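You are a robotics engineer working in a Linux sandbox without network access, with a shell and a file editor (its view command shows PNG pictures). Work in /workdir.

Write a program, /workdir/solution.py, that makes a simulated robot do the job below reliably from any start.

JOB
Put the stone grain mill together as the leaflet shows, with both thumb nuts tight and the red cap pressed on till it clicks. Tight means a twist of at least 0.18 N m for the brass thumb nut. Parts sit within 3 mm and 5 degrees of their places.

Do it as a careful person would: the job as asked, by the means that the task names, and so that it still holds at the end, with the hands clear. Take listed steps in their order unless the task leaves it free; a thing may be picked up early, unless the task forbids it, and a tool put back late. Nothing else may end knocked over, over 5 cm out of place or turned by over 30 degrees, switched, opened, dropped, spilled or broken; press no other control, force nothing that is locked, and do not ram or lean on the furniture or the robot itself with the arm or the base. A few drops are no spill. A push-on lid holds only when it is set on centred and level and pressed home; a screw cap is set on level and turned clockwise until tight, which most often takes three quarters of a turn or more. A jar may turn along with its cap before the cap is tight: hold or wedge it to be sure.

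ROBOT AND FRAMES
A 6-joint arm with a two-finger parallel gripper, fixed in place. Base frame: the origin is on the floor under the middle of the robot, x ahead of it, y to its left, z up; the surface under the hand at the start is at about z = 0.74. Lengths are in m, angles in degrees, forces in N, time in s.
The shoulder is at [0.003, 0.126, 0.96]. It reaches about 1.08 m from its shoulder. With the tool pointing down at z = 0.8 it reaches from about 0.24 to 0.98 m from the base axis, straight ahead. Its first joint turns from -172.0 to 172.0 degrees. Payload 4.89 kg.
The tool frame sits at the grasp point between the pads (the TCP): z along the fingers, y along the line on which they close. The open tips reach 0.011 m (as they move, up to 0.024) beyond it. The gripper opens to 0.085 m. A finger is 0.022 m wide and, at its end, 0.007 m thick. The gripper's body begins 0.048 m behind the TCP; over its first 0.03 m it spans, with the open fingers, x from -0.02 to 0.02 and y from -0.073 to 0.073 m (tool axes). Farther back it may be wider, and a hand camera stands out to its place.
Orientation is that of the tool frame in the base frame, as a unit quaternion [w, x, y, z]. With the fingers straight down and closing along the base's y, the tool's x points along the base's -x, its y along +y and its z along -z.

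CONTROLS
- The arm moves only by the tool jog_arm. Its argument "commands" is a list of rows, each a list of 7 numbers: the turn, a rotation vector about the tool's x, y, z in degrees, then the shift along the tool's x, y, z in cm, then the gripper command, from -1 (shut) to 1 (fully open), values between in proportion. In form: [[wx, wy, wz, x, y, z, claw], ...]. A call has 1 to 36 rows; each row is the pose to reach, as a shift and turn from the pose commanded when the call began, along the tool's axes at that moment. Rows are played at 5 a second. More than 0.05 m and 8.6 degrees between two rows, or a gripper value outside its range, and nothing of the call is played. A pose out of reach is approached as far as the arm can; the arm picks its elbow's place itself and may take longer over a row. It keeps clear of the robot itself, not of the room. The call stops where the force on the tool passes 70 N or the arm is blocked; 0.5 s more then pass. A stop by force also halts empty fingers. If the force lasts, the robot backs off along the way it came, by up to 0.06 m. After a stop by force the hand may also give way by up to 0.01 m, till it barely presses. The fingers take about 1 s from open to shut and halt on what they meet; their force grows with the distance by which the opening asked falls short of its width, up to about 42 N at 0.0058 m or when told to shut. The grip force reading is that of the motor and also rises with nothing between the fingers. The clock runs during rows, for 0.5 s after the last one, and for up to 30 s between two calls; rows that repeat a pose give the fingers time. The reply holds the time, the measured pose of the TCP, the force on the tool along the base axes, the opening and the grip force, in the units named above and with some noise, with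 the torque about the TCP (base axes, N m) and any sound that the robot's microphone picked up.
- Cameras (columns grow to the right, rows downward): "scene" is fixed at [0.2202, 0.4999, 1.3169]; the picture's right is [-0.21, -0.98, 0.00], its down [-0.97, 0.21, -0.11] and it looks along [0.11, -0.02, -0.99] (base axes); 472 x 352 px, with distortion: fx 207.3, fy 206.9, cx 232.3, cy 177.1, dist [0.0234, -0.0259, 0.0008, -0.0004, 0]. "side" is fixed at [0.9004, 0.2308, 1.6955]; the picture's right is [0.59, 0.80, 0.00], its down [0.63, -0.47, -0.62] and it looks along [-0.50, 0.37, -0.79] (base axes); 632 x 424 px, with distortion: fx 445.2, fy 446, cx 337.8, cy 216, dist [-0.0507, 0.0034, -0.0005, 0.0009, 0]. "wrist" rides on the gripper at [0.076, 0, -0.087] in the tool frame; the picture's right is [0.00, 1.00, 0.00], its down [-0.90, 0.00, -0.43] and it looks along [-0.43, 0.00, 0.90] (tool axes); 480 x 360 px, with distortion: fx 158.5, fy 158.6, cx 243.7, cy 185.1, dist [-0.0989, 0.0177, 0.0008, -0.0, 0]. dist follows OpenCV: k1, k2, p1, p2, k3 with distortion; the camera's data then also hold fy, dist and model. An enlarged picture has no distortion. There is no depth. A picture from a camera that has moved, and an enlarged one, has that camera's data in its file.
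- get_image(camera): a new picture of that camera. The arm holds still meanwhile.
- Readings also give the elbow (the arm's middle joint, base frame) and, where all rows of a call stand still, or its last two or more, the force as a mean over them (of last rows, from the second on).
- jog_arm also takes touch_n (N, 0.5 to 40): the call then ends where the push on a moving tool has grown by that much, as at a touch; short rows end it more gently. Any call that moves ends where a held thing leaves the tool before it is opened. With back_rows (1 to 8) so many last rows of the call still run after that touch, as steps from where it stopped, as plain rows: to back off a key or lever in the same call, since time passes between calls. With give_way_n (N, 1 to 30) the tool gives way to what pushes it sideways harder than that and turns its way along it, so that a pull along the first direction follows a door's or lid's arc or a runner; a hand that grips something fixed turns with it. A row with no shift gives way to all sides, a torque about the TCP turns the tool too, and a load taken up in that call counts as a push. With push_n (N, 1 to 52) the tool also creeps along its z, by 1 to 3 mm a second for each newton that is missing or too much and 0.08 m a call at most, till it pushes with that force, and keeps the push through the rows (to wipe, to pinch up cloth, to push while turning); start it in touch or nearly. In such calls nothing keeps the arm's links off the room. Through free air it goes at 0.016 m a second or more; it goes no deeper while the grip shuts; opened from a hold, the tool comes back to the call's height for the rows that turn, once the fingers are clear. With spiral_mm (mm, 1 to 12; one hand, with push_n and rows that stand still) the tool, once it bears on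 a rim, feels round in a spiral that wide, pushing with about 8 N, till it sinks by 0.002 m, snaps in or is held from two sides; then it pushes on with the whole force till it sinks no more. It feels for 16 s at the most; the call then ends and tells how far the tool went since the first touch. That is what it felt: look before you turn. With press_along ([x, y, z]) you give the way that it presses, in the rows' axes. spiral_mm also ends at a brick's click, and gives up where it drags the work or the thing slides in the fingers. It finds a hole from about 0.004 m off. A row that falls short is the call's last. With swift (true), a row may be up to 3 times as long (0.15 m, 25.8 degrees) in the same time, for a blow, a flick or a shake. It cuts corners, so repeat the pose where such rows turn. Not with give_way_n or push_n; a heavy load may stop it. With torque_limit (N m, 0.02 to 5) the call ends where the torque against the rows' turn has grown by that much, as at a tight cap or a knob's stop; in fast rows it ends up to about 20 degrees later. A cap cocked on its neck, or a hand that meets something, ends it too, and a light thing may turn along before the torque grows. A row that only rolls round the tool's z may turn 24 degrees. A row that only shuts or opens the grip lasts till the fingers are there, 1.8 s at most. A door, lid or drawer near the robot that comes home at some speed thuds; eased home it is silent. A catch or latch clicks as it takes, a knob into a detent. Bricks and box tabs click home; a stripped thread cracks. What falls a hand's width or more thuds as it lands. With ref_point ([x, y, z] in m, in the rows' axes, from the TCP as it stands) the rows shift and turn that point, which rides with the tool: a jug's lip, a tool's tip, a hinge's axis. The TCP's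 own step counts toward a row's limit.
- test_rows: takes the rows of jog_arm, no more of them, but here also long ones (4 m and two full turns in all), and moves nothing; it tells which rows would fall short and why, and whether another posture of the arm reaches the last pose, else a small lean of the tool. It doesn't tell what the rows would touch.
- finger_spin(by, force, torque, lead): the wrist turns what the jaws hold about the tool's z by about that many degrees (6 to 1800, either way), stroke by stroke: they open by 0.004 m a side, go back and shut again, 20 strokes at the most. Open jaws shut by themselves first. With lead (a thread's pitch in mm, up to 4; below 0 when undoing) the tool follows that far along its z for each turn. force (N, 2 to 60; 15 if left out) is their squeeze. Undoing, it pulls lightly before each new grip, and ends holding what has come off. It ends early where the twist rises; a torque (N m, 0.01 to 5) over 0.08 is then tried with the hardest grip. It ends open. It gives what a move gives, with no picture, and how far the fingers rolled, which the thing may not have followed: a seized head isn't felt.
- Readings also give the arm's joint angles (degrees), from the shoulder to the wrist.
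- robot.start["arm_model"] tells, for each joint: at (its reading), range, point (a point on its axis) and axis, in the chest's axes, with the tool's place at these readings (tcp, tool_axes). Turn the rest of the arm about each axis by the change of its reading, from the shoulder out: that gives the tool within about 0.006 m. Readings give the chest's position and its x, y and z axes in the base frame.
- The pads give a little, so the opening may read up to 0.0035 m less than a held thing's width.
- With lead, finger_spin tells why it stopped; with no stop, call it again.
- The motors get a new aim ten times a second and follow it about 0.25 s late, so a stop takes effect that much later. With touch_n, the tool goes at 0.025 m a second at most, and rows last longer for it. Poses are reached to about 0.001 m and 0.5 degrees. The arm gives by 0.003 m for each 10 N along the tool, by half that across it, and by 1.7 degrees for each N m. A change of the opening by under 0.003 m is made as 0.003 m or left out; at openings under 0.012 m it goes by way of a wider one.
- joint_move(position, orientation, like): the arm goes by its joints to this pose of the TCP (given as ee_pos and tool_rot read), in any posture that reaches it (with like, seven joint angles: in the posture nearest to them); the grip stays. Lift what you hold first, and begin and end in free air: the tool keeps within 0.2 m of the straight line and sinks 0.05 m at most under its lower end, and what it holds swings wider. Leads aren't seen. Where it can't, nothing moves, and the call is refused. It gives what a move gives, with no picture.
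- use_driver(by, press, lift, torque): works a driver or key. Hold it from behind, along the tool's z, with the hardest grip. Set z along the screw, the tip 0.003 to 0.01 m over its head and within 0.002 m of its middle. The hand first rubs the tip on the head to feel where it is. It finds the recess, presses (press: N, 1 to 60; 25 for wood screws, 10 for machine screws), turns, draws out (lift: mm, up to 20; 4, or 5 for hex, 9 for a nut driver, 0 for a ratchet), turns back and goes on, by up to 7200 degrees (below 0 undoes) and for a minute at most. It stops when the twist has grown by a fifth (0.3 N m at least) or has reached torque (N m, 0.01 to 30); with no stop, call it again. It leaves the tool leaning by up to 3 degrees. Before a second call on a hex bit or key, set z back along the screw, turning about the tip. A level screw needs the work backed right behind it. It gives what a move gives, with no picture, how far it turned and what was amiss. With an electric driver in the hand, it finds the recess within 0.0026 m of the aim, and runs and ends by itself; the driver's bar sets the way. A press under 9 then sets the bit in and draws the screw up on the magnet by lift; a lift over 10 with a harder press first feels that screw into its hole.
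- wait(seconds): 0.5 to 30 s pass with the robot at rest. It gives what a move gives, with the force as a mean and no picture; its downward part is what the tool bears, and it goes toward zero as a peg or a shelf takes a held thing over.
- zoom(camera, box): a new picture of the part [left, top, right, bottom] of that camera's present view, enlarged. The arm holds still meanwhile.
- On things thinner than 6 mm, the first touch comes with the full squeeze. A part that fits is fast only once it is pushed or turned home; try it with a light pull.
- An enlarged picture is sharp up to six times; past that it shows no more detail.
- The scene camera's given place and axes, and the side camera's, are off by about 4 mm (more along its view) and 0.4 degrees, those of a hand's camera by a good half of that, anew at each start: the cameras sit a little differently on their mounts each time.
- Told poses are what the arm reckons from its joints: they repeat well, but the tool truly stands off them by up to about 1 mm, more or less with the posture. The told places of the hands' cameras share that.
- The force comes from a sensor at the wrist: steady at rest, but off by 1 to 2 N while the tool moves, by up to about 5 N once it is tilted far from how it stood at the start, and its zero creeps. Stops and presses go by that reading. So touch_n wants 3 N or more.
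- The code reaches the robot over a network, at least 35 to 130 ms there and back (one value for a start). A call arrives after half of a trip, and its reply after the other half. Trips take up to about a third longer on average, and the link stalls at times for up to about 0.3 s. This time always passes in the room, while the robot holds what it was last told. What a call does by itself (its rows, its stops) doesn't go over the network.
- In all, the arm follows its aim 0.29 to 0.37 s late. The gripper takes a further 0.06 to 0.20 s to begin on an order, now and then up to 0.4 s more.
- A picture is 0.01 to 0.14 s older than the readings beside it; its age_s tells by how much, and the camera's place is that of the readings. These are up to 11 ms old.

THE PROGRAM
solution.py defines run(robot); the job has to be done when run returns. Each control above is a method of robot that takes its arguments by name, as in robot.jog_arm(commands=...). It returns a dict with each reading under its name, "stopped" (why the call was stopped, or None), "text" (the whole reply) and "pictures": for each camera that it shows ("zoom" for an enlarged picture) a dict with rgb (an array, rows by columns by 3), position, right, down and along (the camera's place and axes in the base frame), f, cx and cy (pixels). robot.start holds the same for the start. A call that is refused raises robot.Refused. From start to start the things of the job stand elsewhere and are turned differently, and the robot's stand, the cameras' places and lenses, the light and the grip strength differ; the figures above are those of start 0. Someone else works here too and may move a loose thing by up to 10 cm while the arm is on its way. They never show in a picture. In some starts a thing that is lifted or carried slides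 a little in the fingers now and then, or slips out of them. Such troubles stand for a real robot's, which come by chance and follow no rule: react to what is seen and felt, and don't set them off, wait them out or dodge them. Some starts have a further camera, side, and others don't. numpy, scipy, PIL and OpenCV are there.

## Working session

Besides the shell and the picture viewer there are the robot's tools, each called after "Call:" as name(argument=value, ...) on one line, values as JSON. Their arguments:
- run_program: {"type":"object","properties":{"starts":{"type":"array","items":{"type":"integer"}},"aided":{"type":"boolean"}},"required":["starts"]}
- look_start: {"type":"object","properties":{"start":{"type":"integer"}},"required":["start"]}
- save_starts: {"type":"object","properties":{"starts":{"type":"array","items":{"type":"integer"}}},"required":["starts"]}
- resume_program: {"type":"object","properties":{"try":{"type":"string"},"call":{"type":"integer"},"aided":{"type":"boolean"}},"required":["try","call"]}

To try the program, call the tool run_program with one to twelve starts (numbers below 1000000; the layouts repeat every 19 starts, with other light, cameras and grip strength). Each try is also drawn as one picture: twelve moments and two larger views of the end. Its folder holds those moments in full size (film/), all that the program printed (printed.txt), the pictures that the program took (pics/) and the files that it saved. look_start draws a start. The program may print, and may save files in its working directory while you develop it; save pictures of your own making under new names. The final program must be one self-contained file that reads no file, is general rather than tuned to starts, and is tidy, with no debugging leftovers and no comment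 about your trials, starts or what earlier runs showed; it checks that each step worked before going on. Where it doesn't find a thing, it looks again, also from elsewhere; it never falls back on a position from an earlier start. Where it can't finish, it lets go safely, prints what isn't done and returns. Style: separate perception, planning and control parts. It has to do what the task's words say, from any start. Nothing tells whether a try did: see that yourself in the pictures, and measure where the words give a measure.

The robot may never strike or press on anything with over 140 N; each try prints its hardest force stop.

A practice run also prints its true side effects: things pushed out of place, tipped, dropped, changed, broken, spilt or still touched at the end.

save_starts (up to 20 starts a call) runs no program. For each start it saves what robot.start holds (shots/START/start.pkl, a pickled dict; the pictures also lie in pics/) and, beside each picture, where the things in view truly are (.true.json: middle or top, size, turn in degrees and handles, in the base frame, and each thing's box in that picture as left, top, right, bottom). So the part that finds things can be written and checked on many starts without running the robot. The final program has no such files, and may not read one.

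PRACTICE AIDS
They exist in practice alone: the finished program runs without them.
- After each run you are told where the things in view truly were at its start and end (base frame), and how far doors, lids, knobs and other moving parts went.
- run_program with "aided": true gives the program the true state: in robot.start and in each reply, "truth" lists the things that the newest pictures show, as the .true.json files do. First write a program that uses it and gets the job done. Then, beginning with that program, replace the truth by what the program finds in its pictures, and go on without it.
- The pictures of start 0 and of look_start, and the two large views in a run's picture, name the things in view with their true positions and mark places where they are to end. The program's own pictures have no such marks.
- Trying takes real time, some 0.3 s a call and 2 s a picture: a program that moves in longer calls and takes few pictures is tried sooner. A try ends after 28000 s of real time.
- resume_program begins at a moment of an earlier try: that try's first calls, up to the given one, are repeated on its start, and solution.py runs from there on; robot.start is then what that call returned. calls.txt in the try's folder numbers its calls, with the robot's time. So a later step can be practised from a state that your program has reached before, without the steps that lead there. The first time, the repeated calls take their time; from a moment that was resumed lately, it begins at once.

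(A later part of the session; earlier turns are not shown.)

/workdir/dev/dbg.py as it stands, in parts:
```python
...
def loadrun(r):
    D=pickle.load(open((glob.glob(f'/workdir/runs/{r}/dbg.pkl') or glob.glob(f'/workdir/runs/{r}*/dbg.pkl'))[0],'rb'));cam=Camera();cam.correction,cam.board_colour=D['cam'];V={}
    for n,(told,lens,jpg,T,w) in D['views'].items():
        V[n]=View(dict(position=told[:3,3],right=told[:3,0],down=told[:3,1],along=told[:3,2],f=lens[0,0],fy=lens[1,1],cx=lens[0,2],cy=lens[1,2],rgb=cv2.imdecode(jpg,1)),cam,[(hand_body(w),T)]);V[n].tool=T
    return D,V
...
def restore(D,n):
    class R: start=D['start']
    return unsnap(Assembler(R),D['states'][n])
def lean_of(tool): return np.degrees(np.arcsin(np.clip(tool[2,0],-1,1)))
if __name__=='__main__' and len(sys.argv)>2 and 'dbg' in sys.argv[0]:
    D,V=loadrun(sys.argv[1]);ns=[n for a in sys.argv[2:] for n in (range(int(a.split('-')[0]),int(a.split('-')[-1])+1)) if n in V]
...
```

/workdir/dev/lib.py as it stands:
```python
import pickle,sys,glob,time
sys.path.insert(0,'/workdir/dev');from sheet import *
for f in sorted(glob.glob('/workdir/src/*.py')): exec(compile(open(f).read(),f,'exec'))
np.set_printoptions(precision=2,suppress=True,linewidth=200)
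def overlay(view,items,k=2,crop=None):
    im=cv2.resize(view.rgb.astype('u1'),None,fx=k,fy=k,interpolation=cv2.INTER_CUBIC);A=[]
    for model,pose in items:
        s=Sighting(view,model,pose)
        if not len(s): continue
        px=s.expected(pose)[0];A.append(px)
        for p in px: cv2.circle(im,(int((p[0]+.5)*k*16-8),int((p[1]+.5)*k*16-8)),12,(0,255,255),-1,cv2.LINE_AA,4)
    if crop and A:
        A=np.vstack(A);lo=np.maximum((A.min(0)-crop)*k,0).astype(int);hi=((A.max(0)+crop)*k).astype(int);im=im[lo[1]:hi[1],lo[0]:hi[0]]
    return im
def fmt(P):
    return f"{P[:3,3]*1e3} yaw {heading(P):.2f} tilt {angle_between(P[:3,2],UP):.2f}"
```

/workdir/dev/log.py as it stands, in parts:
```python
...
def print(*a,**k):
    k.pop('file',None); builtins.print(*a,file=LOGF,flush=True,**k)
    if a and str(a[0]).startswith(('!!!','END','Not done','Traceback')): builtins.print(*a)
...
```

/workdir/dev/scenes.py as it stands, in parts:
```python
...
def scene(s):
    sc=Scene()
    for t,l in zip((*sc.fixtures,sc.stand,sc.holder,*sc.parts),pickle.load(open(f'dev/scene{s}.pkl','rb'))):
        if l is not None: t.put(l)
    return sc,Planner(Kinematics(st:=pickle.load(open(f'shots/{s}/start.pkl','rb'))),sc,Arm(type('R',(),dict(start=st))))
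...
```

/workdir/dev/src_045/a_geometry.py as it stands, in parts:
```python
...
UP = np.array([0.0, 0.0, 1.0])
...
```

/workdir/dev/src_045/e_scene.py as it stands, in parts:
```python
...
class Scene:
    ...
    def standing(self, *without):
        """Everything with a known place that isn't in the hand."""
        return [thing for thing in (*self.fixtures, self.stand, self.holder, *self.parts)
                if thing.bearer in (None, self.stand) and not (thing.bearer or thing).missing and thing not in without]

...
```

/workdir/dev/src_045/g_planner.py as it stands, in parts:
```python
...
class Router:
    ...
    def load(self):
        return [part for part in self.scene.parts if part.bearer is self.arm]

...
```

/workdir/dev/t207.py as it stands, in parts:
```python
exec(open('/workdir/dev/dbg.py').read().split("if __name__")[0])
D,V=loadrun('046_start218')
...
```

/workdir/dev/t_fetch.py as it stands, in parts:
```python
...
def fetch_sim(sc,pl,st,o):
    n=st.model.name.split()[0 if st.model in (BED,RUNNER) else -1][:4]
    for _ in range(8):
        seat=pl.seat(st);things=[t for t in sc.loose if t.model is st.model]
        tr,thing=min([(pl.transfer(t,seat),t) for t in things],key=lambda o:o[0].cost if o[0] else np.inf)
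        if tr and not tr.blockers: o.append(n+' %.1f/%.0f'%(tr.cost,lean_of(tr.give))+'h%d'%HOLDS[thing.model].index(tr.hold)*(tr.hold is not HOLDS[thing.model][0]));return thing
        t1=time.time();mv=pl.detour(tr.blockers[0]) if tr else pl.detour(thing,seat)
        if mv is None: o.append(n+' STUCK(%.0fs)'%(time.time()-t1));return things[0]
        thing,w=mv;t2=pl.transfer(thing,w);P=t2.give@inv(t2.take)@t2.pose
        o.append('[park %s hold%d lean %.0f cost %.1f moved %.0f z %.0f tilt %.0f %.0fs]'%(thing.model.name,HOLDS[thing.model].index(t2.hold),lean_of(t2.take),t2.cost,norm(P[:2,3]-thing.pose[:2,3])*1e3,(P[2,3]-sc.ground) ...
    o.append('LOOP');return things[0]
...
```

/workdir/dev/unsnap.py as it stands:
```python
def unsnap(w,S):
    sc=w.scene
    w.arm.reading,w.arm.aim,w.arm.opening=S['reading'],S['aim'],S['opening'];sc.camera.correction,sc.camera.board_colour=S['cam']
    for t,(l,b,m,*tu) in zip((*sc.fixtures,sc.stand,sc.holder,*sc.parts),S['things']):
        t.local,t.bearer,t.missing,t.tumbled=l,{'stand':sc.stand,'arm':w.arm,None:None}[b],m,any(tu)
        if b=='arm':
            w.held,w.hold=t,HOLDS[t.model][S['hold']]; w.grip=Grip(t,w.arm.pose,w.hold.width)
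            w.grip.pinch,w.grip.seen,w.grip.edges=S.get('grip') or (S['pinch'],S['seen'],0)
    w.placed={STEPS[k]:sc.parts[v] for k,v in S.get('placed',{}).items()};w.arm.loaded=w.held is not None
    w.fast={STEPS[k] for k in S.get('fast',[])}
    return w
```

```bash
cd /workdir; sed -n 140,260p src/b_shapes.py; cat src/a_geometry.py | sed -n 60,220p
```

```text
HOLDER = Model("holder", [Block((-27, 163), (-28, 28), (0, 20), paint="beech")],
               [*rectangle((-27, 163), (-28, 28), 20, 3), circle(7.8, 20), circle(12, 20, 56.2)])
STAND = Model(
    "stand",
    [*[Round(z, radius, at=shift(x * MM)) for x in POSTS
       for z, radius in (((PLATE, SHOULDER), 8.9), ((SHOULDER, POST_TOP - 1), 4))],
     Block((-85, 85), (-70, 70), (46, PLATE), paint="beech"), Block((-85, 85), (-70, 70), (0, 6.4)),
     Block((-83, -35.1), (-68.2, 68.2), (0, 46)), Block((35.1, 83), (-68.2, 68.2), (0, 46)),
     Block((-36, 36), (19, 68.2), (0, 46)), Round((PLATE, PLATE + 3.5), 53.9, 50.3),
     Block((-10, 10), (30.5, 36), (PLATE, PLATE + 4)), Block((-10, 10), (-36, -30.5), (PLATE, PLATE + 4))],
    [*rectangle((-85, 85), (-70, 70), PLATE, 6), circle(10.3, PLATE), circle(53.9, PLATE), circle(50.3, PLATE),
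     circle(3.9, PLATE, 22, -31.55), circle(3.9, PLATE, -22, -31.55),
     *[circle(radius, z, x) for x in POSTS for radius, z in ((8.9, SHOULDER), (3, POST_TOP))],
     *[line((x, -68.2, 6.4), (x, -68.2, 46)) for x in (35.1, -35.1)],
     *[line((-35, -70, z), (35, -70, z)) for z in (6.4, 46)]],
    flanks=range(4))
DRAWER = Model(
    "flour catcher",
    [Round((53.6, 62), 9.2, at=KNOB_AXIS, paint="brass"), Round((43, 53.6), 5, at=KNOB_AXIS),
     Block((-33.7, 33.7), (-43.2, 43.2), (0, 3), paint="beech"),
     *[Block((side * 30.3, side * 33.7), (-43.2, 43.2), (0, 36)) for side in (1, -1)],
     *[Block((-33.7, 33.7), (side * 39.8, side * 43.2), (0, 36)) for side in (1, -1)]],
    [*rectangle((-33.7, 33.7), (-43.2, 43.2), 36, 3), *rectangle((-30.3, 30.3), (-39.8, 39.8), 36, 1),
     *rectangle((-33.7, 33.7), (-43.2, 43.2), 0, 3), circle(9.2, 53.6, at=KNOB_AXIS), circle(9.2, 61.4, at=KNOB_AXIS)],
    flanks=(0, 1))
BUSH = turned_part("bronze bush", (14, 26), 14, 7.2, 1, "bronze", neck=9.9)
BED = Model(
    "bed stone",
    [Round((0, 20), 29.8, 14.6, paint="stone"), *[Round((0, 20), 5.8, at=turn("z", angle) @ shift(30 * MM))
                                                  for side in (0, 180) for angle in range(side - 48, side + 49, 12)]],
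    [circle(14.6, 20), *[edge for z in (0, 20) for side in (1, -1) for edge in
                         (circle(35.8, z, arc=(side * 90 + 36, side * 90 + 144)),
                          line((-19, side * 29.8, z), (19, side * 29.8, z)))]],
    period=180)
SPINDLE = Model(
    "spindle",
    [Round((159, 167), 3.5), Round((0, 26), 7), Block((-4.9, 4.9), (-4.9, 4.9), (26, 159), paint="mirror")],
    [circle(2.7, 168), circle(3.5, 167.2), *square(4, 159), *square(4.9, 158), *square(4.9, 27.6),
     circle(6, 27), circle(7, 26), circle(7, 1),
     *[line((x, y, z), (x, y, z + 64)) for x in (4.85, -4.85) for y in (4.85, -4.85) for z in (29, 93)]],
    flanks=(0, 1), period=90, rests=(SAME, lying(7, 91), lying(7, 70), lying(5.5, 50), lying(62, 110)))
RING = turned_part("white ring", (0, 9), 12.5, 7.5, 0.85, "white")
RUNNER = Model("runner stone", [Round((0, 18), 35.8, 5.2, paint="stone"), Round((18, 32.3), 14.4, 5.2, paint="steel")],
               [circle(35.8, 18), circle(35.8, 0), circle(14.4, 32.3), *square(5.15, 32.3),
                circle(3.8, 18, 19.4), circle(3.8, 18, -19.4)], flanks=(0, 1), period=180)
CASING = Model("casing", [Round((0, 58), 49, 40.5, paint="beech")],
               [circle(48.9, 56.4), circle(40.3, 56.6), circle(48.9, 1.5)],
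               flanks=(0,), period=0, rests=(SAME, lying(49)), underside=[circle(40.3, 1.4)], reversible=True)
HOPPER = Model("hopper",
               [Round((35, 52.3), 49, 48, paint="copper"), Round((9, 35), (22, 49), (21, 48), paint="copper"),
                Round((6, 8.5), 48.9, 21), Round((0, 6), 40, 38)],
               [circle(49.05, 51.8), circle(48.3, 36.3), circle(49.05, 31.6), circle(49.1, 9), circle(20.7, 7)],
               flanks=(0,), period=0, rests=(SAME, lying(49)))
SLEEVE = turned_part("sleeve", (0, 50), 8.9, 4.4, 0.8, "black")
BRIDGE = Model("bridge bar", [Block((-83, 83), (-14, 14), (0, 12), paint="walnut")],
               [*rectangle((-83, 83), (-14, 14), 11.5, 4), *rectangle((-83, 83), (-14, 14), 0.5, 4),
                *[circle(4.75, 11.6, x) for x in POSTS], circle(8.5, 11.6)], period=180)
NUT = turned_part("thumb nut", (4, 15), 13.8, 4.2, 0.85, "brass", neck=9)
CRANK = Model(
    "crank",
    [Round((0, 28), 11.4, 5.2, paint="black"), Round((27, 34), (7, 12.6), at=CRANK_KNOB),
     Round((34, 62), 12.6, at=CRANK_KNOB, paint="beech"), Round((62, 69.5), (12.6, 7), at=CRANK_KNOB, paint="beech"),
     Block((9, 99.4), (-7.85, 7.85), (21.2, 26.9), paint="black")],
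    [circle(11.4, 0), circle(11.4, 27.8, arc=(40, 320)), *square(5.2, 27.8), *square(5.2, 0),
     circle(7, 69.4, 89), circle(12.6, 62, 89),
     *[line((13, y, z), (97, y, z)) for y in (7.85, -7.85) for z in (21.2, 26.9)],
     *[line((99.4, -6, z), (99.4, 6, z)) for z in (21.2, 26.9)]],
    flanks=range(4), rests=(SAME, lying(11.1, 87.4), lying(11.1, -87.4)))
CAP = Model("red cap", [Round((0, 13), 12, paint="red"), Round((13, 15.1), (12, 10), paint="red")],
            [circle(12, 13), circle(10, 15.1), circle(12, 0.8)], flanks=(0,), period=0,
            rests=(SAME, lying(12), lying(15, 180)), underside=[circle(11.2, 0), circle(3.8, 0)])



def heading(pose):
    return np.arctan2(pose[1, 0], pose[0, 0]) / DEGREE


def angle_between(first, second):
    return np.arccos(np.clip(unit(first) @ unit(second), -1, 1)) / DEGREE


def spaced(first, last, gap):
    """Evenly spread values from first to last, no further apart than the gap."""
    return np.linspace(first, last, int(np.ceil(norm(np.subtract(last, first)) / gap - 1e-9)) + 1)


def grid(*axes):
    return np.stack(np.meshgrid(*axes), -1).reshape(-1, len(axes))


def within_slab(starts, rays, low, high):
    """From where to where (0 to 1) each ray lies between two bounds."""
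    rays = np.where(np.abs(rays) < 1e-9, 1e-9, rays)
    first, second = (low - starts) / rays, (high - starts) / rays
    return np.maximum(np.minimum(first, second), 0), np.minimum(np.maximum(first, second), 1)


class Block:
    """A box, given by its spans along x, y and z in mm."""

    def __init__(self, x, y, z, at=SAME, paint=None):
        spans = np.array([x, y, z], float) * MM
        self.at, self.paint = at @ shift(*spans.mean(axis=1)), paint
        self.back = inv(self.at)
        self.half = np.ptp(spans, axis=1) / 2

    def distance(self, points):
        over = np.abs(components(self.back, points)) - self.half[:, None]
        return norm(np.maximum(over, 0), axis=0) + np.minimum(over.max(axis=0), 0)

    def crosses(self, starts, ends, slack):
        """Which segments go deeper into the box than the slack."""
        starts, ends = carry(self.back, starts), carry(self.back, ends)
        enter, leave = within_slab(starts, ends - starts, slack - self.half, self.half - slack)
        return np.maximum.reduce(list(enter.T)) < np.minimum.reduce(list(leave.T))

    def skin(self, gap):
        points = grid(*[spaced(-half, half, gap) for half in self.half])
        return carry(self.at, points[(np.abs(points) > self.half - 1e-9).any(axis=1)])


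class Round:
    """A rod, tube or funnel along z, in mm; a radius is one value or a pair for the lower and upper end."""

    def __init__(self, z, outer, inner=0.0, at=SAME, paint=None):
        self.z = np.array(z, float) * MM
        self.outer = np.broadcast_to(outer, 2) * MM
        self.inner = np.broadcast_to(inner, 2) * MM
        self.at, self.back, self.paint = at, inv(at), paint
        self.flare = np.diff(self.outer)[0] / np.diff(self.z)[0]

    def distance(self, points):
        x, y, height = components(self.back, points)
        radius = np.sqrt(x * x + y * y)
        across = radius - np.interp(height, self.z, self.outer)
        if self.inner.any():
            across = np.maximum(across, np.interp(height, self.z, self.inner) - radius)
        across /= np.hypot(1, self.flare)
        along = np.maximum(self.z[0] - height, height - self.z[1])
        return norm(np.maximum([across, along], 0), axis=0) + np.minimum(np.maximum(across, along), 0)

    def crosses(self, starts, ends, slack):
        """Which segments go deeper into the wall than the slack."""
        starts = carry(self.back, starts)
        rays = carry(self.back, ends) - starts
        enter, leave = within_slab(starts[:, 2], rays[:, 2], self.z[0] + slack, self.z[1] - slack)

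        def beyond(share, radii):
            x, y, z = (starts + share[:, None] * rays).T
            return np.hypot(x, y) - np.interp(z, self.z, radii)

        speed = np.hypot(rays[:, 0], rays[:, 1]) + 1e-9
        nearest = -np.sum(starts[:, :2] * rays[:, :2], axis=1) / speed ** 2
        slope = np.clip(self.flare * rays[:, 2] / speed, -0.999999, 0.999999)
        deepest = nearest + beyond(nearest, (0, 0)) * slope / np.sqrt(1 - slope ** 2) / speed
        hits = (enter < leave) & (beyond(np.clip(deepest, enter, leave), self.outer) < -slack)
        if self.inner.any():
            hits &= np.maximum(beyond(enter, self.inner), beyond(leave, self.inner)) > slack
        return hits

    def skin(self, gap):
        corners = np.c_[np.r_[self.inner[0], self.outer, self.inner[::-1]], self.z[[0, 0, 1, 1, 0]]]
        sides = zip(corners, corners[1:] if self.inner.any() else corners[1:4])
        rings = []
        for radius, height in np.vstack([spaced(first, last, gap)[:-1] for first, last in sides]):
            angles = spaced(0, 2 * np.pi, min(gap / (radius + 1e-9), np.pi / 4))[:-1]
            rings.append(np.c_[radius * np.cos(angles), radius * np.sin(angles), np.full(len(angles), height)])
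        return carry(self.at, np.vstack(rings))


def strut(first, last, width, thick):
    """A block between two points (mm) that lie in the y-z plane or, with the same y, in the x-z plane."""
    along = np.subtract(last, first, dtype=float)
    across = np.array([1.0, 0, 0] if along[1] else [0, 1.0, 0])
    at = shift(*np.multiply(first, MM))
    at[:3, :3] = np.c_[across, np.cross(unit(along), across), unit(along)]
    return Block((-width / 2, width / 2), (-thick / 2, thick / 2), (0, norm(along)), at)


class Body:
    """Solids that move as one."""

    def __init__(self, solids):
        self.solids = solids
        corners = np.vstack([solid.skin(1.0) for solid in solids])
        self.low, self.high = corners.min(axis=0), corners.max(axis=0)
        self.middle = (self.low + self.high) / 2
        self.radius = norm(corners - self.middle, axis=1).max()

    @lru_cache(maxsize=200)
    def skin(self, gap):
        points = np.vstack([solid.skin(gap) for solid in self.solids])
        return points[self.distance(points) > -0.5 * MM]

    def distance(self, points, matters=0.03, pose=SAME):
        """Distance to the body at a pose, negative inside; beyond `matters` only a lower bound."""
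        local = components(inv(pose), points).reshape(3, -1)
        result = norm(np.maximum(np.maximum(self.low[:, None] - local, local - self.high[:, None]), 0), axis=0)
        near = result < matters
        if near.any():
            close = local[:, near].T
            result[near] = np.min([solid.distance(close) for solid in self.solids], axis=0)
        return result.reshape(points.shape[:-1])

    def hides(self, points, eye):
        """Which of the points the body hides from the eye."""
        rays = unit(eye - points)
        near = norm(np.cross(self.middle - points, rays), axis=1) < self.radius
        hidden = np.zeros(len(points), bool)
        if near.any():
            starts, ends = points[near] + 1.2 * MM * rays[near], eye - 25 * MM * rays[near]
            hidden[near] = np.any([solid.crosses(starts, ends, 0.2 * MM) for solid in self.solids], axis=0)
        return hidden
```

```bash
cd /workdir; cat > dev/cases.py <<'E'
import re,glob,pickle,ast,os
C=[]
for f in sorted(glob.glob('/workdir/runs/0[34]*/log.txt')):
    run=f.split('/')[-2]
    if not os.path.exists(f.replace('log.txt','dbg.pkl')): continue
    L=open(f).read().split('\n');n=None;seen=[]
    for i,l in enumerate(L):
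        m=re.match(r"find_missing (\[.*\]) #(\d+)",l)
        if m: n=int(m[2]);names=ast.literal_eval(m[1]);continue
        m=re.match(r"   (.+?) (STILL MISSING|found \[(.*?)\].*?) cpu \d+ (\[.*\])$",l)
        if m and n is not None:
            T=ast.literal_eval(m[4]); C.append(dict(run=run,n=n,name=m[1],found=m[3] and [float(x) for x in m[3].split()],truth=T,names=names))
pickle.dump(C,open('/workdir/dev/cases.pkl','wb'))
print(len(C))
import numpy as np
for c in C:
    ok=c['found'] and any(np.hypot(c['found'][0]-t[0][0]*1e3,c['found'][1]-t[0][1]*1e3)<10 for t in c['truth'])
    if not ok: print(c['run'],c['n'],c['name'],c['found'],c['truth'])
E
python3 dev/cases.py
```

```text
240
031_start114 296 sleeve [533.1, 711.02, 19.88] [([0.308, 0.382, 0.777], 0), ([0.202, 0.537, 0.76], 90)]
031_start114 510 sleeve [532.63, 710.8, 19.83] [([0.302, 0.497, 0.899], 0), ([0.202, 0.537, 0.76], 90)]
031_start114 540 sleeve [532.71, 710.79, 19.86] [([0.302, 0.497, 0.899], 0), ([0.202, 0.537, 0.76], 90)]
031_start114 570 sleeve [533.85, 710.73, 20.42] [([0.302, 0.497, 0.899], 0), ([0.202, 0.537, 0.76], 90)]
031_start114 600 sleeve [533.84, 710.72, 20.22] [([0.302, 0.497, 0.899], 0), ([0.202, 0.537, 0.76], 90)]
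031_start114 630 sleeve [533.59, 710.99, 19.67] [([0.302, 0.497, 0.899], 0), ([0.202, 0.537, 0.76], 90)]
031_start114 660 sleeve [533.3, 710.96, 19.41] [([0.302, 0.497, 0.899], 0), ([0.202, 0.537, 0.76], 90)]
031_start114 690 sleeve [534.39, 711.11, 19.46] [([0.302, 0.497, 0.899], 0), ([0.202, 0.537, 0.76], 90)]
031_start116 549 thumb nut None [([1.098, -0.042, 0.014], 90), ([0.398, 0.57, 0.943], 0)]
031_start116 584 thumb nut None [([1.098, -0.042, 0.014], 90), ([0.398, 0.57, 0.943], 0)]
031_start116 619 thumb nut None [([1.098, -0.042, 0.014], 90), ([0.398, 0.57, 0.943], 0)]
031_start116 654 thumb nut None [([1.098, -0.042, 0.014], 90), ([0.398, 0.57, 0.943], 0)]
031_start116 689 thumb nut None [([1.098, -0.042, 0.014], 90), ([0.398, 0.57, 0.943], 0)]
031_start116 724 thumb nut [340.88, 516.18, 149.43] [([1.098, -0.042, 0.014], 90), ([0.398, 0.57, 0.943], 0)]
031_start116 764 thumb nut [340.84, 517.38, 137.23] [([1.098, -0.042, 0.014], 90), ([0.398, 0.57, 0.943], 0)]
031_start117 597 thumb nut [293.03, 764.14, 128.47] [([0.378, 0.699, 0.943], 0), ([0.31, 0.692, 0.891], 133)]
031_start117 610 thumb nut [332.32, 759.2, 133.57] [([0.378, 0.699, 0.943], 0), ([0.31, 0.692, 0.891], 133)]
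031_start117 623 thumb nut [333.86, 753.39, 126.6] [([0.378, 0.699, 0.943], 0), ([0.31, 0.692, 0.891], 133)]
031_start117 650 thumb nut [273.17, 758.59, 95.54] [([0.378, 0.699, 0.943], 0), ([0.31, 0.692, 0.891], 133)]
031_start117 677 thumb nut [337.73, 756.16, 134.92] [([0.378, 0.699, 0.943], 0), ([0.31, 0.692, 0.891], 133)]
031_start117 690 thumb nut [341.34, 756.44, 129.91] [([0.378, 0.699, 0.943], 0), ([0.31, 0.692, 0.891], 133)]
031_start119 210 spindle [150.76, 587.53, 10.08] [([0.325, 0.621, 0.806], 55)]
031_start119 237 spindle [508.99, 715.22, -3.01] [([0.325, 0.621, 0.806], 55)]
031_start121 382 hopper None [([0.358, 0.592, 0.869], 47)]
031_start121 417 hopper None [([0.358, 0.592, 0.869], 47)]
031_start121 452 hopper None [([0.358, 0.592, 0.869], 47)]
031_start121 487 hopper None [([0.358, 0.592, 0.869], 47)]
031_start121 522 hopper None [([0.358, 0.592, 0.869], 47)]
031_start121 557 hopper None [([0.358, 0.592, 0.869], 47)]
031_start121 592 hopper None [([0.358, 0.592, 0.869], 47)]
033_start114 296 sleeve [533.15, 710.79, 20.67] [([0.308, 0.382, 0.777], 0), ([0.202, 0.537, 0.76], 90)]
034_start131 421 sleeve [409.67, 820.79, -4.01] [([0.462, 0.546, 0.777], 0), ([0.243, -0.506, 0.008], 90)]
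034_start131 495 sleeve [391.24, 822.16, 6.34] [([0.189, 0.632, 0.899], 0), ([0.243, -0.506, 0.008], 90)]
034_start131 510 sleeve [390.66, 823.47, -0.19] [([0.189, 0.632, 0.899], 0), ([0.243, -0.506, 0.008], 90)]
034_start131 525 sleeve [86.02, 717.1, 52.1] [([0.189, 0.632, 0.899], 0), ([0.243, -0.506, 0.008], 90)]
034_start131 558 sleeve [102.19, 717.69, 43.81] [([0.189, 0.632, 0.899], 0), ([0.243, -0.506, 0.008], 90)]
034_start131 597 sleeve [304.47, 844.23, 45.13] [([0.189, 0.632, 0.899], 0), ([0.243, -0.506, 0.008], 90)]
034_start131 610 sleeve [86.59, 715.55, 54.23] [([0.189, 0.632, 0.899], 0), ([0.243, -0.506, 0.008], 90)]
034_start133 32 spindle [500.47, 710.17, -2.32] [([-0.008, 0.62, 0.84], 0)]
034_start133 221 spindle [580.6, 719.45, -11.44] [([-0.008, 0.62, 0.84], 0)]
034_start133 236 spindle [576.4, 719.13, -5.82] [([-0.008, 0.62, 0.84], 0)]
034_start133 263 spindle [507.0, 711.46, -10.37] [([-0.008, 0.62, 0.84], 0)]
034_start133 276 spindle [439.7, 469.2, 134.14] [([-0.008, 0.62, 0.84], 0)]
034_start133 295 spindle [560.18, 707.07, 39.13] [([-0.008, 0.62, 0.84], 0)]
034_start133 322 spindle [568.79, 714.31, 13.93] [([-0.008, 0.62, 0.84], 0)]
034_start133 336 spindle [538.29, 705.25, 38.36] [([-0.008, 0.62, 0.84], 0)]
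040_start183 717 crank [515.67, 854.72, 10.36] [([0.046, 0.822, 0.769], 107)]
040_start183 750 crank [592.76, 857.94, -0.11] [([0.046, 0.822, 0.769], 107)]
040_start183 764 crank [562.2, 858.9, -1.75] [([0.046, 0.822, 0.769], 107)]
040_start183 778 crank [41.87, 804.91, 52.58] [([0.046, 0.822, 0.769], 107)]
043_start201 190 spindle [330.11, 656.27, 159.93] [([0.08, 0.516, 0.758], 91)]
043_start201 208 spindle [624.39, 846.18, 20.88] [([0.08, 0.516, 0.758], 91)]
043_start201 236 spindle [662.28, 845.77, 24.88] [([0.08, 0.516, 0.758], 91)]
043_start201 251 spindle [757.99, 774.98, -2.81] [([0.08, 0.516, 0.758], 91)]
043_start201 266 spindle [820.3, 821.52, -1.15] [([0.08, 0.516, 0.758], 91)]
043_start201 281 spindle [607.93, 846.58, 25.32] [([0.08, 0.516, 0.758], 91)]
043_start201 310 spindle [235.42, 687.21, 10.26] [([0.08, 0.516, 0.758], 91)]
043_start211 133 bronze bush [504.29, 748.63, 13.75] [([0.214, 0.526, 0.765], 74)]
043_start211 161 bronze bush [341.22, 613.7, 78.36] [([0.214, 0.526, 0.765], 74)]
043_start211 174 bronze bush [391.19, 588.19, 159.89] [([0.214, 0.526, 0.765], 74)]
043_start211 206 bronze bush [509.78, 738.46, 23.92] [([0.214, 0.526, 0.765], 74)]
043_start211 220 bronze bush [609.73, 751.58, 11.48] [([0.214, 0.526, 0.765], 74)]
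046_start214 109 spindle [507.64, 716.15, 0.54] [([0.43, 0.57, 0.89], 0)]
046_start214 124 spindle [437.14, 500.19, 71.9] [([0.43, 0.57, 0.89], 0)]
046_start214 152 spindle [583.02, 714.6, 11.88] [([0.43, 0.57, 0.89], 0)]
046_start214 166 spindle [500.47, 501.21, 118.09] [([0.43, 0.57, 0.89], 0)]
046_start214 185 spindle [556.68, 715.95, 2.63] [([0.43, 0.569, 0.89], 0)]
046_start214 199 spindle [556.54, 714.77, 21.1] [([0.43, 0.569, 0.89], 0)]
046_start214 213 spindle [411.02, 794.42, 15.41] [([0.43, 0.569, 0.89], 0)]
046_start217 88 spindle [349.89, 791.68, 1.85] [([0.228, 0.804, 0.746], 91)]
046_start217 102 spindle [350.04, 570.95, 143.69] [([0.228, 0.804, 0.746], 91)]
046_start217 115 spindle [424.63, 778.27, 11.27] [([0.228, 0.804, 0.746], 91)]
046_start217 129 spindle [556.53, 811.31, 66.3] [([0.228, 0.804, 0.746], 91)]
046_start217 145 spindle [597.89, 764.67, 0.59] [([0.228, 0.804, 0.746], 91)]
046_start217 161 spindle [625.81, 761.08, -7.77] [([0.228, 0.804, 0.746], 91)]
046_start217 177 spindle [611.25, 802.82, 62.94] [([0.228, 0.804, 0.746], 91)]
046_start218 93 bronze bush None [([0.343, 0.59, 0.765], 74)]
046_start218 129 bronze bush None [([0.343, 0.59, 0.765], 74)]
046_start218 165 bronze bush [693.97, 934.49, 11.31] [([0.343, 0.59, 0.765], 74)]
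046_start218 208 bronze bush [581.98, 948.05, 8.87] [([0.343, 0.59, 0.765], 74)]
046_start218 223 bronze bush [428.58, 762.34, 71.49] [([0.343, 0.59, 0.765], 74)]
046_start218 236 bronze bush [591.68, 940.72, 18.63] [([0.343, 0.59, 0.765], 74)]
046_start218 251 bronze bush [563.21, 937.07, 12.76] [([0.343, 0.59, 0.765], 74)]
```

```bash
cd /workdir; cat > dev/bench.py <<'E'
exec(open('/workdir/dev/dbg.py').read().split("if __name__")[0])
def cases():
    C=pickle.load(open('/workdir/dev/cases.pkl','rb'));seen=set();last=None
    for c in C:
        if c['name'] in('stand','holder') or not c['truth']: continue
        if last!=c['run']:
            try: D,V=loadrun(c['run'])
            except Exception as e: print('skip',c['run'],e);continue
            last=c['run']
        if c['n'] not in D['states']: continue
        try: A=restore(D,c['n'])
        except Exception as e: print('skip',c['run'],repr(e));continue
        S=A.scene;th=[t for t in S.missing if t.model.name==c['name']]
        if not th or not th[0].tumbled or th[0].local is None: continue
        th=th[0]
        T=[t for t in c['truth'] if t[0][2]>.7 and not any(o.model is th.model and norm(o.middle-t[0])<.012 for o in S.standing())]
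        if len(T)!=1: continue
        key=(c['run'][-3:],c['name'],tuple(np.round(T[0][0],2)))
        if key in seen: continue
        seen.add(key)
        ns=[n for n in sorted(V) if n>c['n']][:3]
        yield c,A,th,np.array(T[0][0]),T[0][1],[V[n] for n in ns],ns
if __name__=='__main__':
    out=[]
    for c,A,th,P,tilt,vs,ns in cases():
        print(c['run'],c['n'],c['name'],((P-A.scene.ground*UP)*1e3).round(),tilt,'moved %.0f'%(norm((th.middle-P)[:2])*1e3),ns,flush=True)
        out.append((c,P,tilt,ns))
    pickle.dump(out,open('/workdir/dev/bench.pkl','wb'))
E
python3 dev/bench.py; cut -c1-200 runs/046_start214/log.txt | sed -n 14,50p
```

```text
031_start114 171 bed stone [ 18. 518.  10.] 0 moved 41 [173, 175, 177]
031_start114 273 white ring [215. 429.   4.] 0 moved 88 [275, 277, 279]
031_start115 164 bed stone [ 72. 601.  10.] 0 moved 52 [166, 168, 170]
031_start115 485 bridge bar [471. 671. 212.] 17 moved 2 [487, 489, 491]
031_start116 417 bridge bar [684. 453.   6.] 0 moved 3 [419, 421, 423]
031_start117 402 sleeve [398. 579.  24.] 0 moved 46 [404, 406, 408]
031_start117 584 thumb nut [310. 692. 138.] 133 moved 73 [586, 588, 590]
031_start118 137 bed stone [372. 467.   9.] 0 moved 57 [139, 141, 143]
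031_start118 156 bed stone [306. 440.   9.] 0 moved 72 [158, 160, 162]
031_start118 255 white ring [377. 449.   3.] 0 moved 48 [257, 259, 261]
031_start118 348 casing [684. 613.  28.] 0 moved 10 [350, 352, 354]
031_start118 407 hopper [843. 600.  25.] 0 moved 22 [410, 412, 414]
031_start119 147 bed stone [152. 546.  20.] 19 moved 45 [149, 151, 153]
031_start119 210 spindle [325. 621.  53.] 55 moved 15 [212, 214, 216]
031_start120 47 casing [761. 714.  37.] 90 moved 398 [49, 51, 53]
031_start120 172 bronze bush [554. 515.  68.] 35 moved 3 [174, 176, 178]
031_start121 216 white ring [-20. 368.   3.] 0 moved 5 [218, 220, 224]
031_start121 283 runner stone [ 90. 455.  15.] 0 moved 0 [285, 287, 290]
031_start121 382 hopper [358. 592. 116.] 47 moved 56 [384, 386, 388]
031_start122 128 bronze bush [387. 538.  74.] 0 moved 63 [130, 132, 134]
031_start122 198 bed stone [131. 617.  21.] 20 moved 61 [200, 202, 204]
031_start122 529 sleeve [706. 507.  24.] 0 moved 0 [531, 533, 535]
031_start122 614 bridge bar [360. 621. 212.] 19 moved 1 [616, 618, 620]
031_start123 442 sleeve [525. 748.   8.] 90 moved 76 [444, 446, 448]
031_start123 640 thumb nut [387. 501.   7.] 180 moved 126 [642, 644, 646]
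031_start123 668 thumb nut [686. 604.   7.] 0 moved 44 [671, 673, 675]
031_start123 719 thumb nut [373. 627. 191.] 180 moved 1 [721, 723, 725]
031_start123 883 thumb nut [383. 762. 191.] 180 moved 1 [886, 888, 890]
031_start123 1039 thumb nut [369. 753. 198.] 86 moved 15 [1041, 1043, 1045]
031_start124 133 bronze bush [456. 716.  75.] 180 moved 35 [135, 137, 139]
031_start124 295 bed stone [128. 660.  10.] 0 moved 6 [297, 299, 301]
031_start124 801 crank [616. 818.   8.] 89 moved 138 [804, 806, 808]
031_start125 437 sleeve [757. 611.  15.] 109 moved 77 [439, 441, 443]
031_start125 459 bridge bar [737. 584.   5.] 0 moved 4 [462, 464, 466]
031_start125 475 sleeve [750. 632.   7.] 90 moved 23 [478, 480, 482]
034_start128 106 bronze bush [337. 520.  12.] 0 moved 46 [108, 110, 112]
034_start128 604 thumb nut [594. 711.   6.] 180 moved 41 [606, 608, 610]
034_start128 634 thumb nut [566. 671.   6.] 180 moved 34 [637, 639, 641]
034_start128 681 thumb nut [206. 691. 190.] 180 moved 0 [683, 685, 687]
034_start131 335 casing [519. 694.  29.] 0 moved 2 [337, 339, 341]
034_start132 350 sleeve [592. 588.   8.] 90 moved 75 [352, 354, 356]
034_start133 221 spindle [ -8. 620.  87.] 0 moved 516 [224, 226, 228]
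035_start147 425 sleeve [443. 564.  25.] 0 moved 1 [427, 429, 431]
035_start149 139 bed stone [ 26. 554.  10.] 0 moved 1 [141, 143, 145]
035_start149 169 bed stone [ 24. 557.  10.] 0 moved 4 [171, 173, 175]
035_start149 630 thumb nut [525. 489.   7.] 180 moved 61 [632, 634, 636]
035_start149 803 red cap [656. 404.   7.] 0 moved 7 [805, 807, 809]
038_start143 363 runner stone [244. 660.  15.] 0 moved 1 [366, 368, 370]
038_start150 366 hopper [683. 718.  26.] 0 moved 21 [370, 372, 374]
038_start150 524 thumb nut [635. 459.   7.] 0 moved 4 [527, 529, 531]
038_start150 639 thumb nut [631. 458.   7.] 0 moved 4 [642, 644, 646]
038_start160 254 white ring [361. 621.  77.] 0 moved 0 [257, 259, 261]
039_start162 118 flour catcher [442. 545.  18.] 0 moved 52 [121, 123, 125]
039_start162 411 hopper [831. 701.  26.] 0 moved 24 [414, 416, 418]
039_start162 679 thumb nut [734. 513.   7.] 0 moved 1 [682, 684, 686]
039_start167 309 casing [538. 623.  29.] 0 moved 38 [312, 314, 316]
039_start167 376 hopper [735. 617.  26.] 0 moved 12 [380, 382, 384]
039_start171 164 bed stone [-25. 510.  10.] 0 moved 3 [167, 169, 171]
039_start172 576 thumb nut [394. 469.   7.] 0 moved 8 [579, 581, 583]
039_start172 679 crank [195. 720.  37.] 3 moved 0 [682, 684, 686]
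040_start175 318 hopper [848. 623.  26.] 0 moved 1 [321, 323, 325]
040_start176 479 thumb nut [744. 439.   7.] 0 moved 0 [482, 484, 486]
040_start180 209 bed stone [ 83. 586.  10.] 0 moved 1 [212, 214, 216]
040_start180 348 runner stone [141. 665.  16.] 0 moved 3 [351, 353, 355]
040_start180 592 bridge bar [581. 508.   6.] 0 moved 22 [595, 597, 599]
040_start183 387 sleeve [380. 496.  24.] 0 moved 1 [390, 392, 394]
040_start183 689 crank [ 46. 822.  16.] 107 moved 46 [692, 694, 696]
040_start184 121 bronze bush [263. 427.  12.] 0 moved 3 [124, 126, 130]
040_start185 287 casing [486. 648.  29.] 0 moved 62 [290, 292, 294]
040_start185 571 thumb nut [592. 656.   7.] 0 moved 27 [574, 576, 578]
043_start201 190 spindle [ 80. 516.   6.] 91 moved 102 [193, 195, 197]
043_start202 141 bed stone [-25. 661.   9.] 0 moved 3 [144, 146, 148]
043_start205 490 thumb nut [658. 485.   6.] 0 moved 44 [493, 495, 497]
043_start205 663 crank [166. 676.  34.] 0 moved 8 [666, 668, 670]
043_start206 135 bed stone [ 27. 556.  10.] 0 moved 3 [138, 140, 142]
043_start208 453 thumb nut [724. 587.   7.] 180 moved 39 [456, 458, 460]
043_start208 673 crank [136. 607.  12.] 87 moved 10 [676, 678, 680]
043_start209 272 runner stone [173. 518.  16.] 0 moved 42 [275, 277, 279]
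043_start209 697 crank [ 93. 620.  37.] 3 moved 2 [700, 702, 704]
043_start210 344 hopper [738. 672.  26.] 0 moved 18 [347, 349, 351]
043_start211 103 bronze bush [214. 526.  13.] 74 moved 20 [106, 108, 110]
043_start212 466 bridge bar [593. 637.   5.] 0 moved 5 [469, 471, 473]
043_start212 539 thumb nut [611. 581.   6.] 0 moved 7 [543, 545, 547]
046_start213 91 spindle [293. 564.  84.] 0 moved 60 [94, 96, 98]
046_start214 109 spindle [430. 570. 137.] 0 moved 0 [112, 114, 116]
046_start215 97 spindle [381. 680.  -6.] 91 moved 114 [100, 102, 104]
046_start216 91 spindle [150. 587.  53.] 72 moved 19 [94, 96, 98]
046_start217 88 spindle [228. 804.  -6.] 91 moved 189 [91, 93, 95]
046_start218 93 bronze bush [343. 590.  13.] 74 moved 25 [96, 98, 100]
046_start219 134 spindle [334. 813.   4.] 92 moved 78 [138, 140, 142]
046_start220 101 spindle [379. 662. 145.] 0 moved 29 [104, 106, 108]
    see bronze bush #54 e0.70 p0.34 s0.85 d[ 0.18 -0.06 -0.37 -0.12  0.11 -0.  ]
    see bronze bush #54 e0.70 p0.35 s0.85 d[-0.01 -0.04  0.   -0.06  0.01 -0.  ]
    in hand  d [ 0.01 -0.04 -0.    0.08  0.03  0.  ] true-believed [ 0.65 -0.29 -0.31] tilt 1/0.2
  trim err [-0.23  0.41  0.41] [-0.07 -0.17  0.07]
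  LOWER bronze bush gap -0.8 in stand [-0.01  0.59 47.21] yaw 19.9 tilt 0.1 F [ 0.23 -0.73  3.32]
inspect ['bronze bush'] #61 t=166
    see stand #66 e0.68 p0.82 s0.75 d[ 0.16  0.24  0.22 -0.01 -0.08 -0.09]
    see bronze bush #66 e0.66 p0.56 s0.80 d[-0.5   0.41  0.22  0.11  0.2   0.  ]
  INSPECT bronze bush [-0.66  0.22  0.22  0.03  0.22 -0.07]
  TRUE bronze bush [ 0.  0. 61.] foot 48 yaw -7.0 tilt 0 | stand [0.43, 0.57, 0.851] 0.0
do ['spindle'] #66 t=170
    see stand #72 e0.69 p0.80 s0.90 d[-0.55  0.26  0.14  0.03 -0.02  0.15]
    see bronze bush #72 e0.70 p0.66 s0.80 d[-0.07  0.32  0.03 -0.01 -0.01  0.  ]
pick ['spindle'] #72 t=178
    see spindle #76 e0.60 p0.96 s0.85 d[ 0.81  1.38 -0.58 -0.04 -0.08  1.09]
    see spindle #76 e0.55 p0.96 s0.85 d[ -0.11  -0.01  -0.29  -0.13  -0.48 -21.61]
    see spindle #76 e0.51 p0.97 s0.83 d[ 0.16 -0.84 -1.6   0.58  0.39 20.41]
    see spindle #76 e0.63 p0.97 s0.85 d[-0.76 -0.41  0.29 -0.35 -0.05 10.31]
    see spindle #86 e0.73 p0.87 s0.32 d[ 0.04 -0.06 -0.25 -0.01  0.53  0.06]
    in hand  d [-0.25 -0.08 -0.04 -0.    0.44  0.15] true-believed [ 0.46 -0.09 -0.41] tilt 0/0.1
  held spindle hold 0 w 9.5 lean -1 F [ 0.48  0.12 -2.11]
place ['spindle'] #87 t=202
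    review stand e0.62 p0.76 s0.66
    see spindle #91 e0.70 p0.85 s0.40 d[ 0.32  0.03 -0.66  0.04  0.22 -0.11]
    see spindle #91 e0.70 p0.85 s0.40 d[-0.08  0.02 -0.05  0.04  0.04 -0.16]
    in hand  d [-0.04 -0.    0.06 -0.04  0.09 -0.02] true-believed [ 0.41 -0.02 -0.37] tilt 0/0.2
!!! FORCED DROP spindle [ 0.58  1.42 87.19]
inspect ['spindle'] #96 t=216
    see stand #101 e0.69 p0.75 s0.96 d[-0.17 -0.15 -0.16  0.   -0.   -0.03]
    see spindle #101 e0.60 p0.85 s0.75 d[-0.58 -0.37 -0.49  0.09  0.37  6.9 ]
    see stand #108 e0.68 p0.68 s0.99 d[ 0.22  0.04 -0.04  0.01 -0.01 -0.  ]
    see spindle #108 e0.61 p0.85 s0.75 d[-0.5  -0.37 -0.44  0.04  0.16  7.64]
Trying again: the spindle isn't seen in its place.
!!! SETBACK the spindle isn't seen in its place #108
do ['spindle'] #109 t=234
find_missing ['spindle'] #109
   spindle found [507.64 716.15   0.54] yaw -87.2 tilt 91.1 cpu 60 [([0.43, 0.57, 0.89], 0)]
```

```bash
cd /workdir; cat src/j_job.py
```

```text
# ======================================================================================
# Control: the job
# ======================================================================================

class Assembler(Worker):
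    """Fits the parts to the mill."""

    NUT_PITCH = 1.25
    # The twists, in N m, that count as tight: the lower ones only after the fingers have slipped on the seated nut.
    NUT_TORQUES = 0.28, 0.25, 0.22, 0.2

    def __init__(self, robot):
        super().__init__(robot)
        # The part that is on the mill for each step, and the steps whose part has been pushed, screwed or pressed fast.
        self.placed, self.fast = {}, set()
        self.nut_torques = defaultdict(lambda: list(self.NUT_TORQUES))

    def shift_stand(self):
        """Slide the stand, a stage at a time, if the work on it can't be done where it is."""
        stand, planner = self.scene.stand, self.planner
        for _ in range(20):
            seat = not planner.stand_suits(stand.pose) and planner.stand_stage()
            if not seat:
                break
            blockers = planner.transfer(stand, seat).blockers
            if blockers:
                self.move_aside(blockers[0])
            else:
                self.grasp(stand, seat)
                self.arm.glide(seat.poses[0] @ inv(stand.local), 4 * MM, touch_n=20)
                self.let_go().lose()
                self.find_missing()
        planner.stand_way = []

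    def spares(self, step):
        """The loose parts that could serve for a step."""
        return [thing for thing in self.scene.loose if thing.model is step.model and not thing.missing]

    def fetch(self, step):
        """Pick up a part for the step, first moving what is in its way, or the part itself, to a waiting place."""
        planner = self.planner
        for _ in range(8):
            seat = planner.seat(step)
            options = [(planner.transfer(thing, seat), thing) for thing in self.spares(step)]
            if not options:
                raise Setback(f"the {step.model.name} isn't found")
            transfer, thing = min(options, key=lambda option: option[0].cost if option[0] else np.inf)
            if transfer and not transfer.blockers:
                self.set_fingers(OPEN)
                self.line_up(step, transfer.give)
                return self.pick(thing, planner.seat(step))
            if transfer:
                self.move_aside(transfer.blockers[0])
            else:
                self.move_aside(thing, seat)
        raise Setback(f"no way is found to bring the {step.model.name} to its place")

    def confirm_stand(self, close):
        if not self.scene.confirm_stand(self.look(self.scene.stand.middle, 0.13), close):
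            raise Setback("the mill isn't where it was")

    def line_up(self, step, tool):
        """Look at the step's place on the mill from close by, with the hand turned as it will be there."""
        guide, focus = self.scene.fitted(step.guide), carry(self.scene.stand.pose, step.focus)
        above = self.planner.seat(step).way[-1] @ tool
        close = self.look_closely(above, guide, focus, step.radius, (focus, step.radius))
        self.confirm_stand(close)
        if guide.model is not STAND:
            self.scene.refine_guide(guide, close)

    def enter_drawer(self, step, seat):
        """Bring the flour catcher into its opening, as far as the fingers can go along."""
        arm, drawer, tool = self.arm, self.held, self.tool_for(seat)
        entry = [pose @ inv(drawer.local) for pose in drawer_entry(self.scene.stand.pose @ step.place)]
        self.travel(seat.way[-1] @ tool)
        if arm.glide(entry[0], touch_n=5):
            arm.trim(entry[0], carry(drawer.local, DRAWER_CORNER))
            arm.follow([row for pair in zip(entry, entry[1:]) for row in straight(*pair, 2 * MM, 2) + [pair[1]] * 2])
            for _ in range(3):
                if arm.glide(tool, 3 * MM, touch_n=4):
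                    break
        if norm((tool - arm.pose)[:3, 3]) > 20 * MM:
            raise Setback("the flour catcher doesn't go in")

    def place(self, step):
        """Bring the held part to the mill and leave it there. One that slips out over its place may yet be in it."""
        part, seat = self.held, self.planner.seat(step)
        self.arm.clicked = False
        try:
            self.approach(seat)
            if step.model is DRAWER:
                self.enter_drawer(step, seat)
            else:
                self.lower(seat)
            if step.model is CAP and self.press(15):
                self.fast.add(step)
        except Dropped:
            if norm((part.pose - seat.poses[0])[:2, 3]) > (45 * MM if step.model is DRAWER else 10 * MM):
                raise
        self.placed[step] = self.let_go(self.scene.stand)
        left = {DRAWER: step.way_left(part.local), NUT: step.drop * MM}.get(step.model, 0)
        part.local = shift(*left * step.way_out) @ step.place @ turn("z", heading(part.local))
        self.rise((step.entry + 10) * MM)

    def inspect(self, step):
        """Look at the step's part on the mill, and give its pose. One that sits amiss counts as loose again."""
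        scene, part = self.scene, self.placed[step]
        radius = part.model.body.radius + 15 * MM
        views = self.look_closely(self.arm.pose, part, part.middle, 2 * radius, (part.middle, radius))
        for last_look in (False, True):
            views += self.look_around(part.middle, (-90, 0, 90), 0.27, radius) if last_look else []
            self.confirm_stand(views)
            find = scene.find_fitted(part, views, step.way_out, step.way_left(part.local))
            local = inv(scene.stand.pose) @ find.pose
            if find.plainness > (0.42 if step.model is DRAWER else 0.53 - 0.05 * last_look) and step.takes(local):
                part.local = shift(*(step.way_left(local) - step.way_left(part.local)) * step.way_out) @ part.local
                return find.pose
        if step not in self.fast:
            self.placed.pop(step).lose()
        raise Setback(f"the {part.model.name} isn't seen in its place")

    def push_drawer(self, step, _):
        """Push the flour catcher home with the shut fingertips."""
        arm, drawer, home = self.arm, self.scene.drawer, self.planner.pushing(step)
        if home is None:
            raise Setback("the knob of the flour catcher can't be reached")
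        way, out = self.scene.stand.pose[:3, 1], step.way_left(drawer.local) + 6 * MM
        self.set_fingers(0)
        self.travel(shift(*40 * MM * UP - out * way) @ home)
        if arm.slide(-40 * MM * UP, touch_n=4):
            arm.slide(out * way, 2 * MM, touch_n=3)
            drawer.local = step.place @ shift(y=(arm.pose - home)[:3, 3] @ way)
            self.fast.add(step)
            arm.slide(-6 * MM * way)
        self.rise()

    def spin_nut(self, step, pose):
        """Spin a nut that sits on its post down, for a while or till it is tight."""
        arm, hold, nut, torques = self.arm, HOLDS[NUT][0], self.placed[step], self.nut_torques[step]
        tool = self.planner.over(pose, hold, nut)
        if tool is None:
            raise Setback("the thumb nut can't be reached from above")
        self.set_fingers(hold.wide)
        self.travel(shift(z=20 * MM) @ tool)
        arm.trim(shift(z=20 * MM) @ tool, 0 * UP)
        if not arm.glide(tool, touch_n=3):
            raise Setback("the fingers met something on their way to the thumb nut")
        stop = arm.spin(by=1800, force=25, lead=self.NUT_PITCH, torque=torques[0])
        if "torque asked" in (stop or ""):
            self.fast.add(step)
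        elif step.way_left(nut.local) < MM and len(torques) > 1:
            torques.pop(0)
        self.rise()

    def press(self, force):
        """Press straight down with a force, unless there has been a click already; whether there has been one."""
        if not self.arm.clicked:
            self.arm.slide(-(4 + 0.4 * force) * MM * UP, MM, touch_n=force)
            self.arm.slide(0.3 * MM * (self.arm.force[2] - 2) * UP)
        return self.arm.clicked

    def press_cap(self, step, pose):
        """Press the cap on with the shut fingertips."""
        tool = self.planner.over(pose, Hold(0, 0, 15, 0, 0), self.placed[step])
        if tool is None:
            raise Setback("the red cap can't be reached from above")
        self.set_fingers(0)
        self.travel(shift(z=20 * MM) @ tool)
        self.arm.glide(tool, 2 * MM, touch_n=3)
        if not (self.press(20) or self.press(36)):
            raise Setback("the red cap doesn't click")
        self.fast.add(step)
        self.rise()

    def do(self, step):
        """Carry out one step of the leaflet, or what is left of it after a setback."""
        if self.held and (self.held.model is not step.model or self.held.tumbled or self.setbacks_in_hand > 1):
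            self.put_away()
        self.find_missing()
        for part in self.spares(step):
            if step.takes(inv(self.scene.stand.pose) @ part.pose):
                part.put(part.pose, self.scene.stand)
                self.placed[step] = part
        if self.held:
            self.line_up(step, self.tool_for(self.planner.seat(step)))
        elif step not in self.placed:
            if not self.placed:
                self.shift_stand()
            self.fetch(step)
        if self.held:
            self.place(step)
        finish = {DRAWER: self.push_drawer, NUT: self.spin_nut, CAP: self.press_cap}.get(step.model)
        for _ in range(8):
            pose = self.inspect(step)
            if not finish or step in self.fast and step.way_left(self.placed[step].local) < 2 * MM:
                return
            finish(step, pose)
        raise Setback(f"the {step.model.name} doesn't go home")

    def withdraw(self):
        """Put down whatever is still held, and draw the hand back."""
        if self.held:
            self.put_away()
        self.rise(0.3)

    def assemble(self):
        steps = list(STEPS)
        try:
            self.persist(self.survey)
            while steps:
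                self.persist(self.do, steps[0])
                steps.pop(0)
        except Setback as setback:
            print(f"Not done: {', '.join(step.model.name for step in steps)}; {setback}.")
        try:
            self.persist(self.withdraw)
        except Setback as setback:
            print(f"Not done: drawing the hand back; {setback}.")


def run(robot):
    Assembler(robot).assemble()
```

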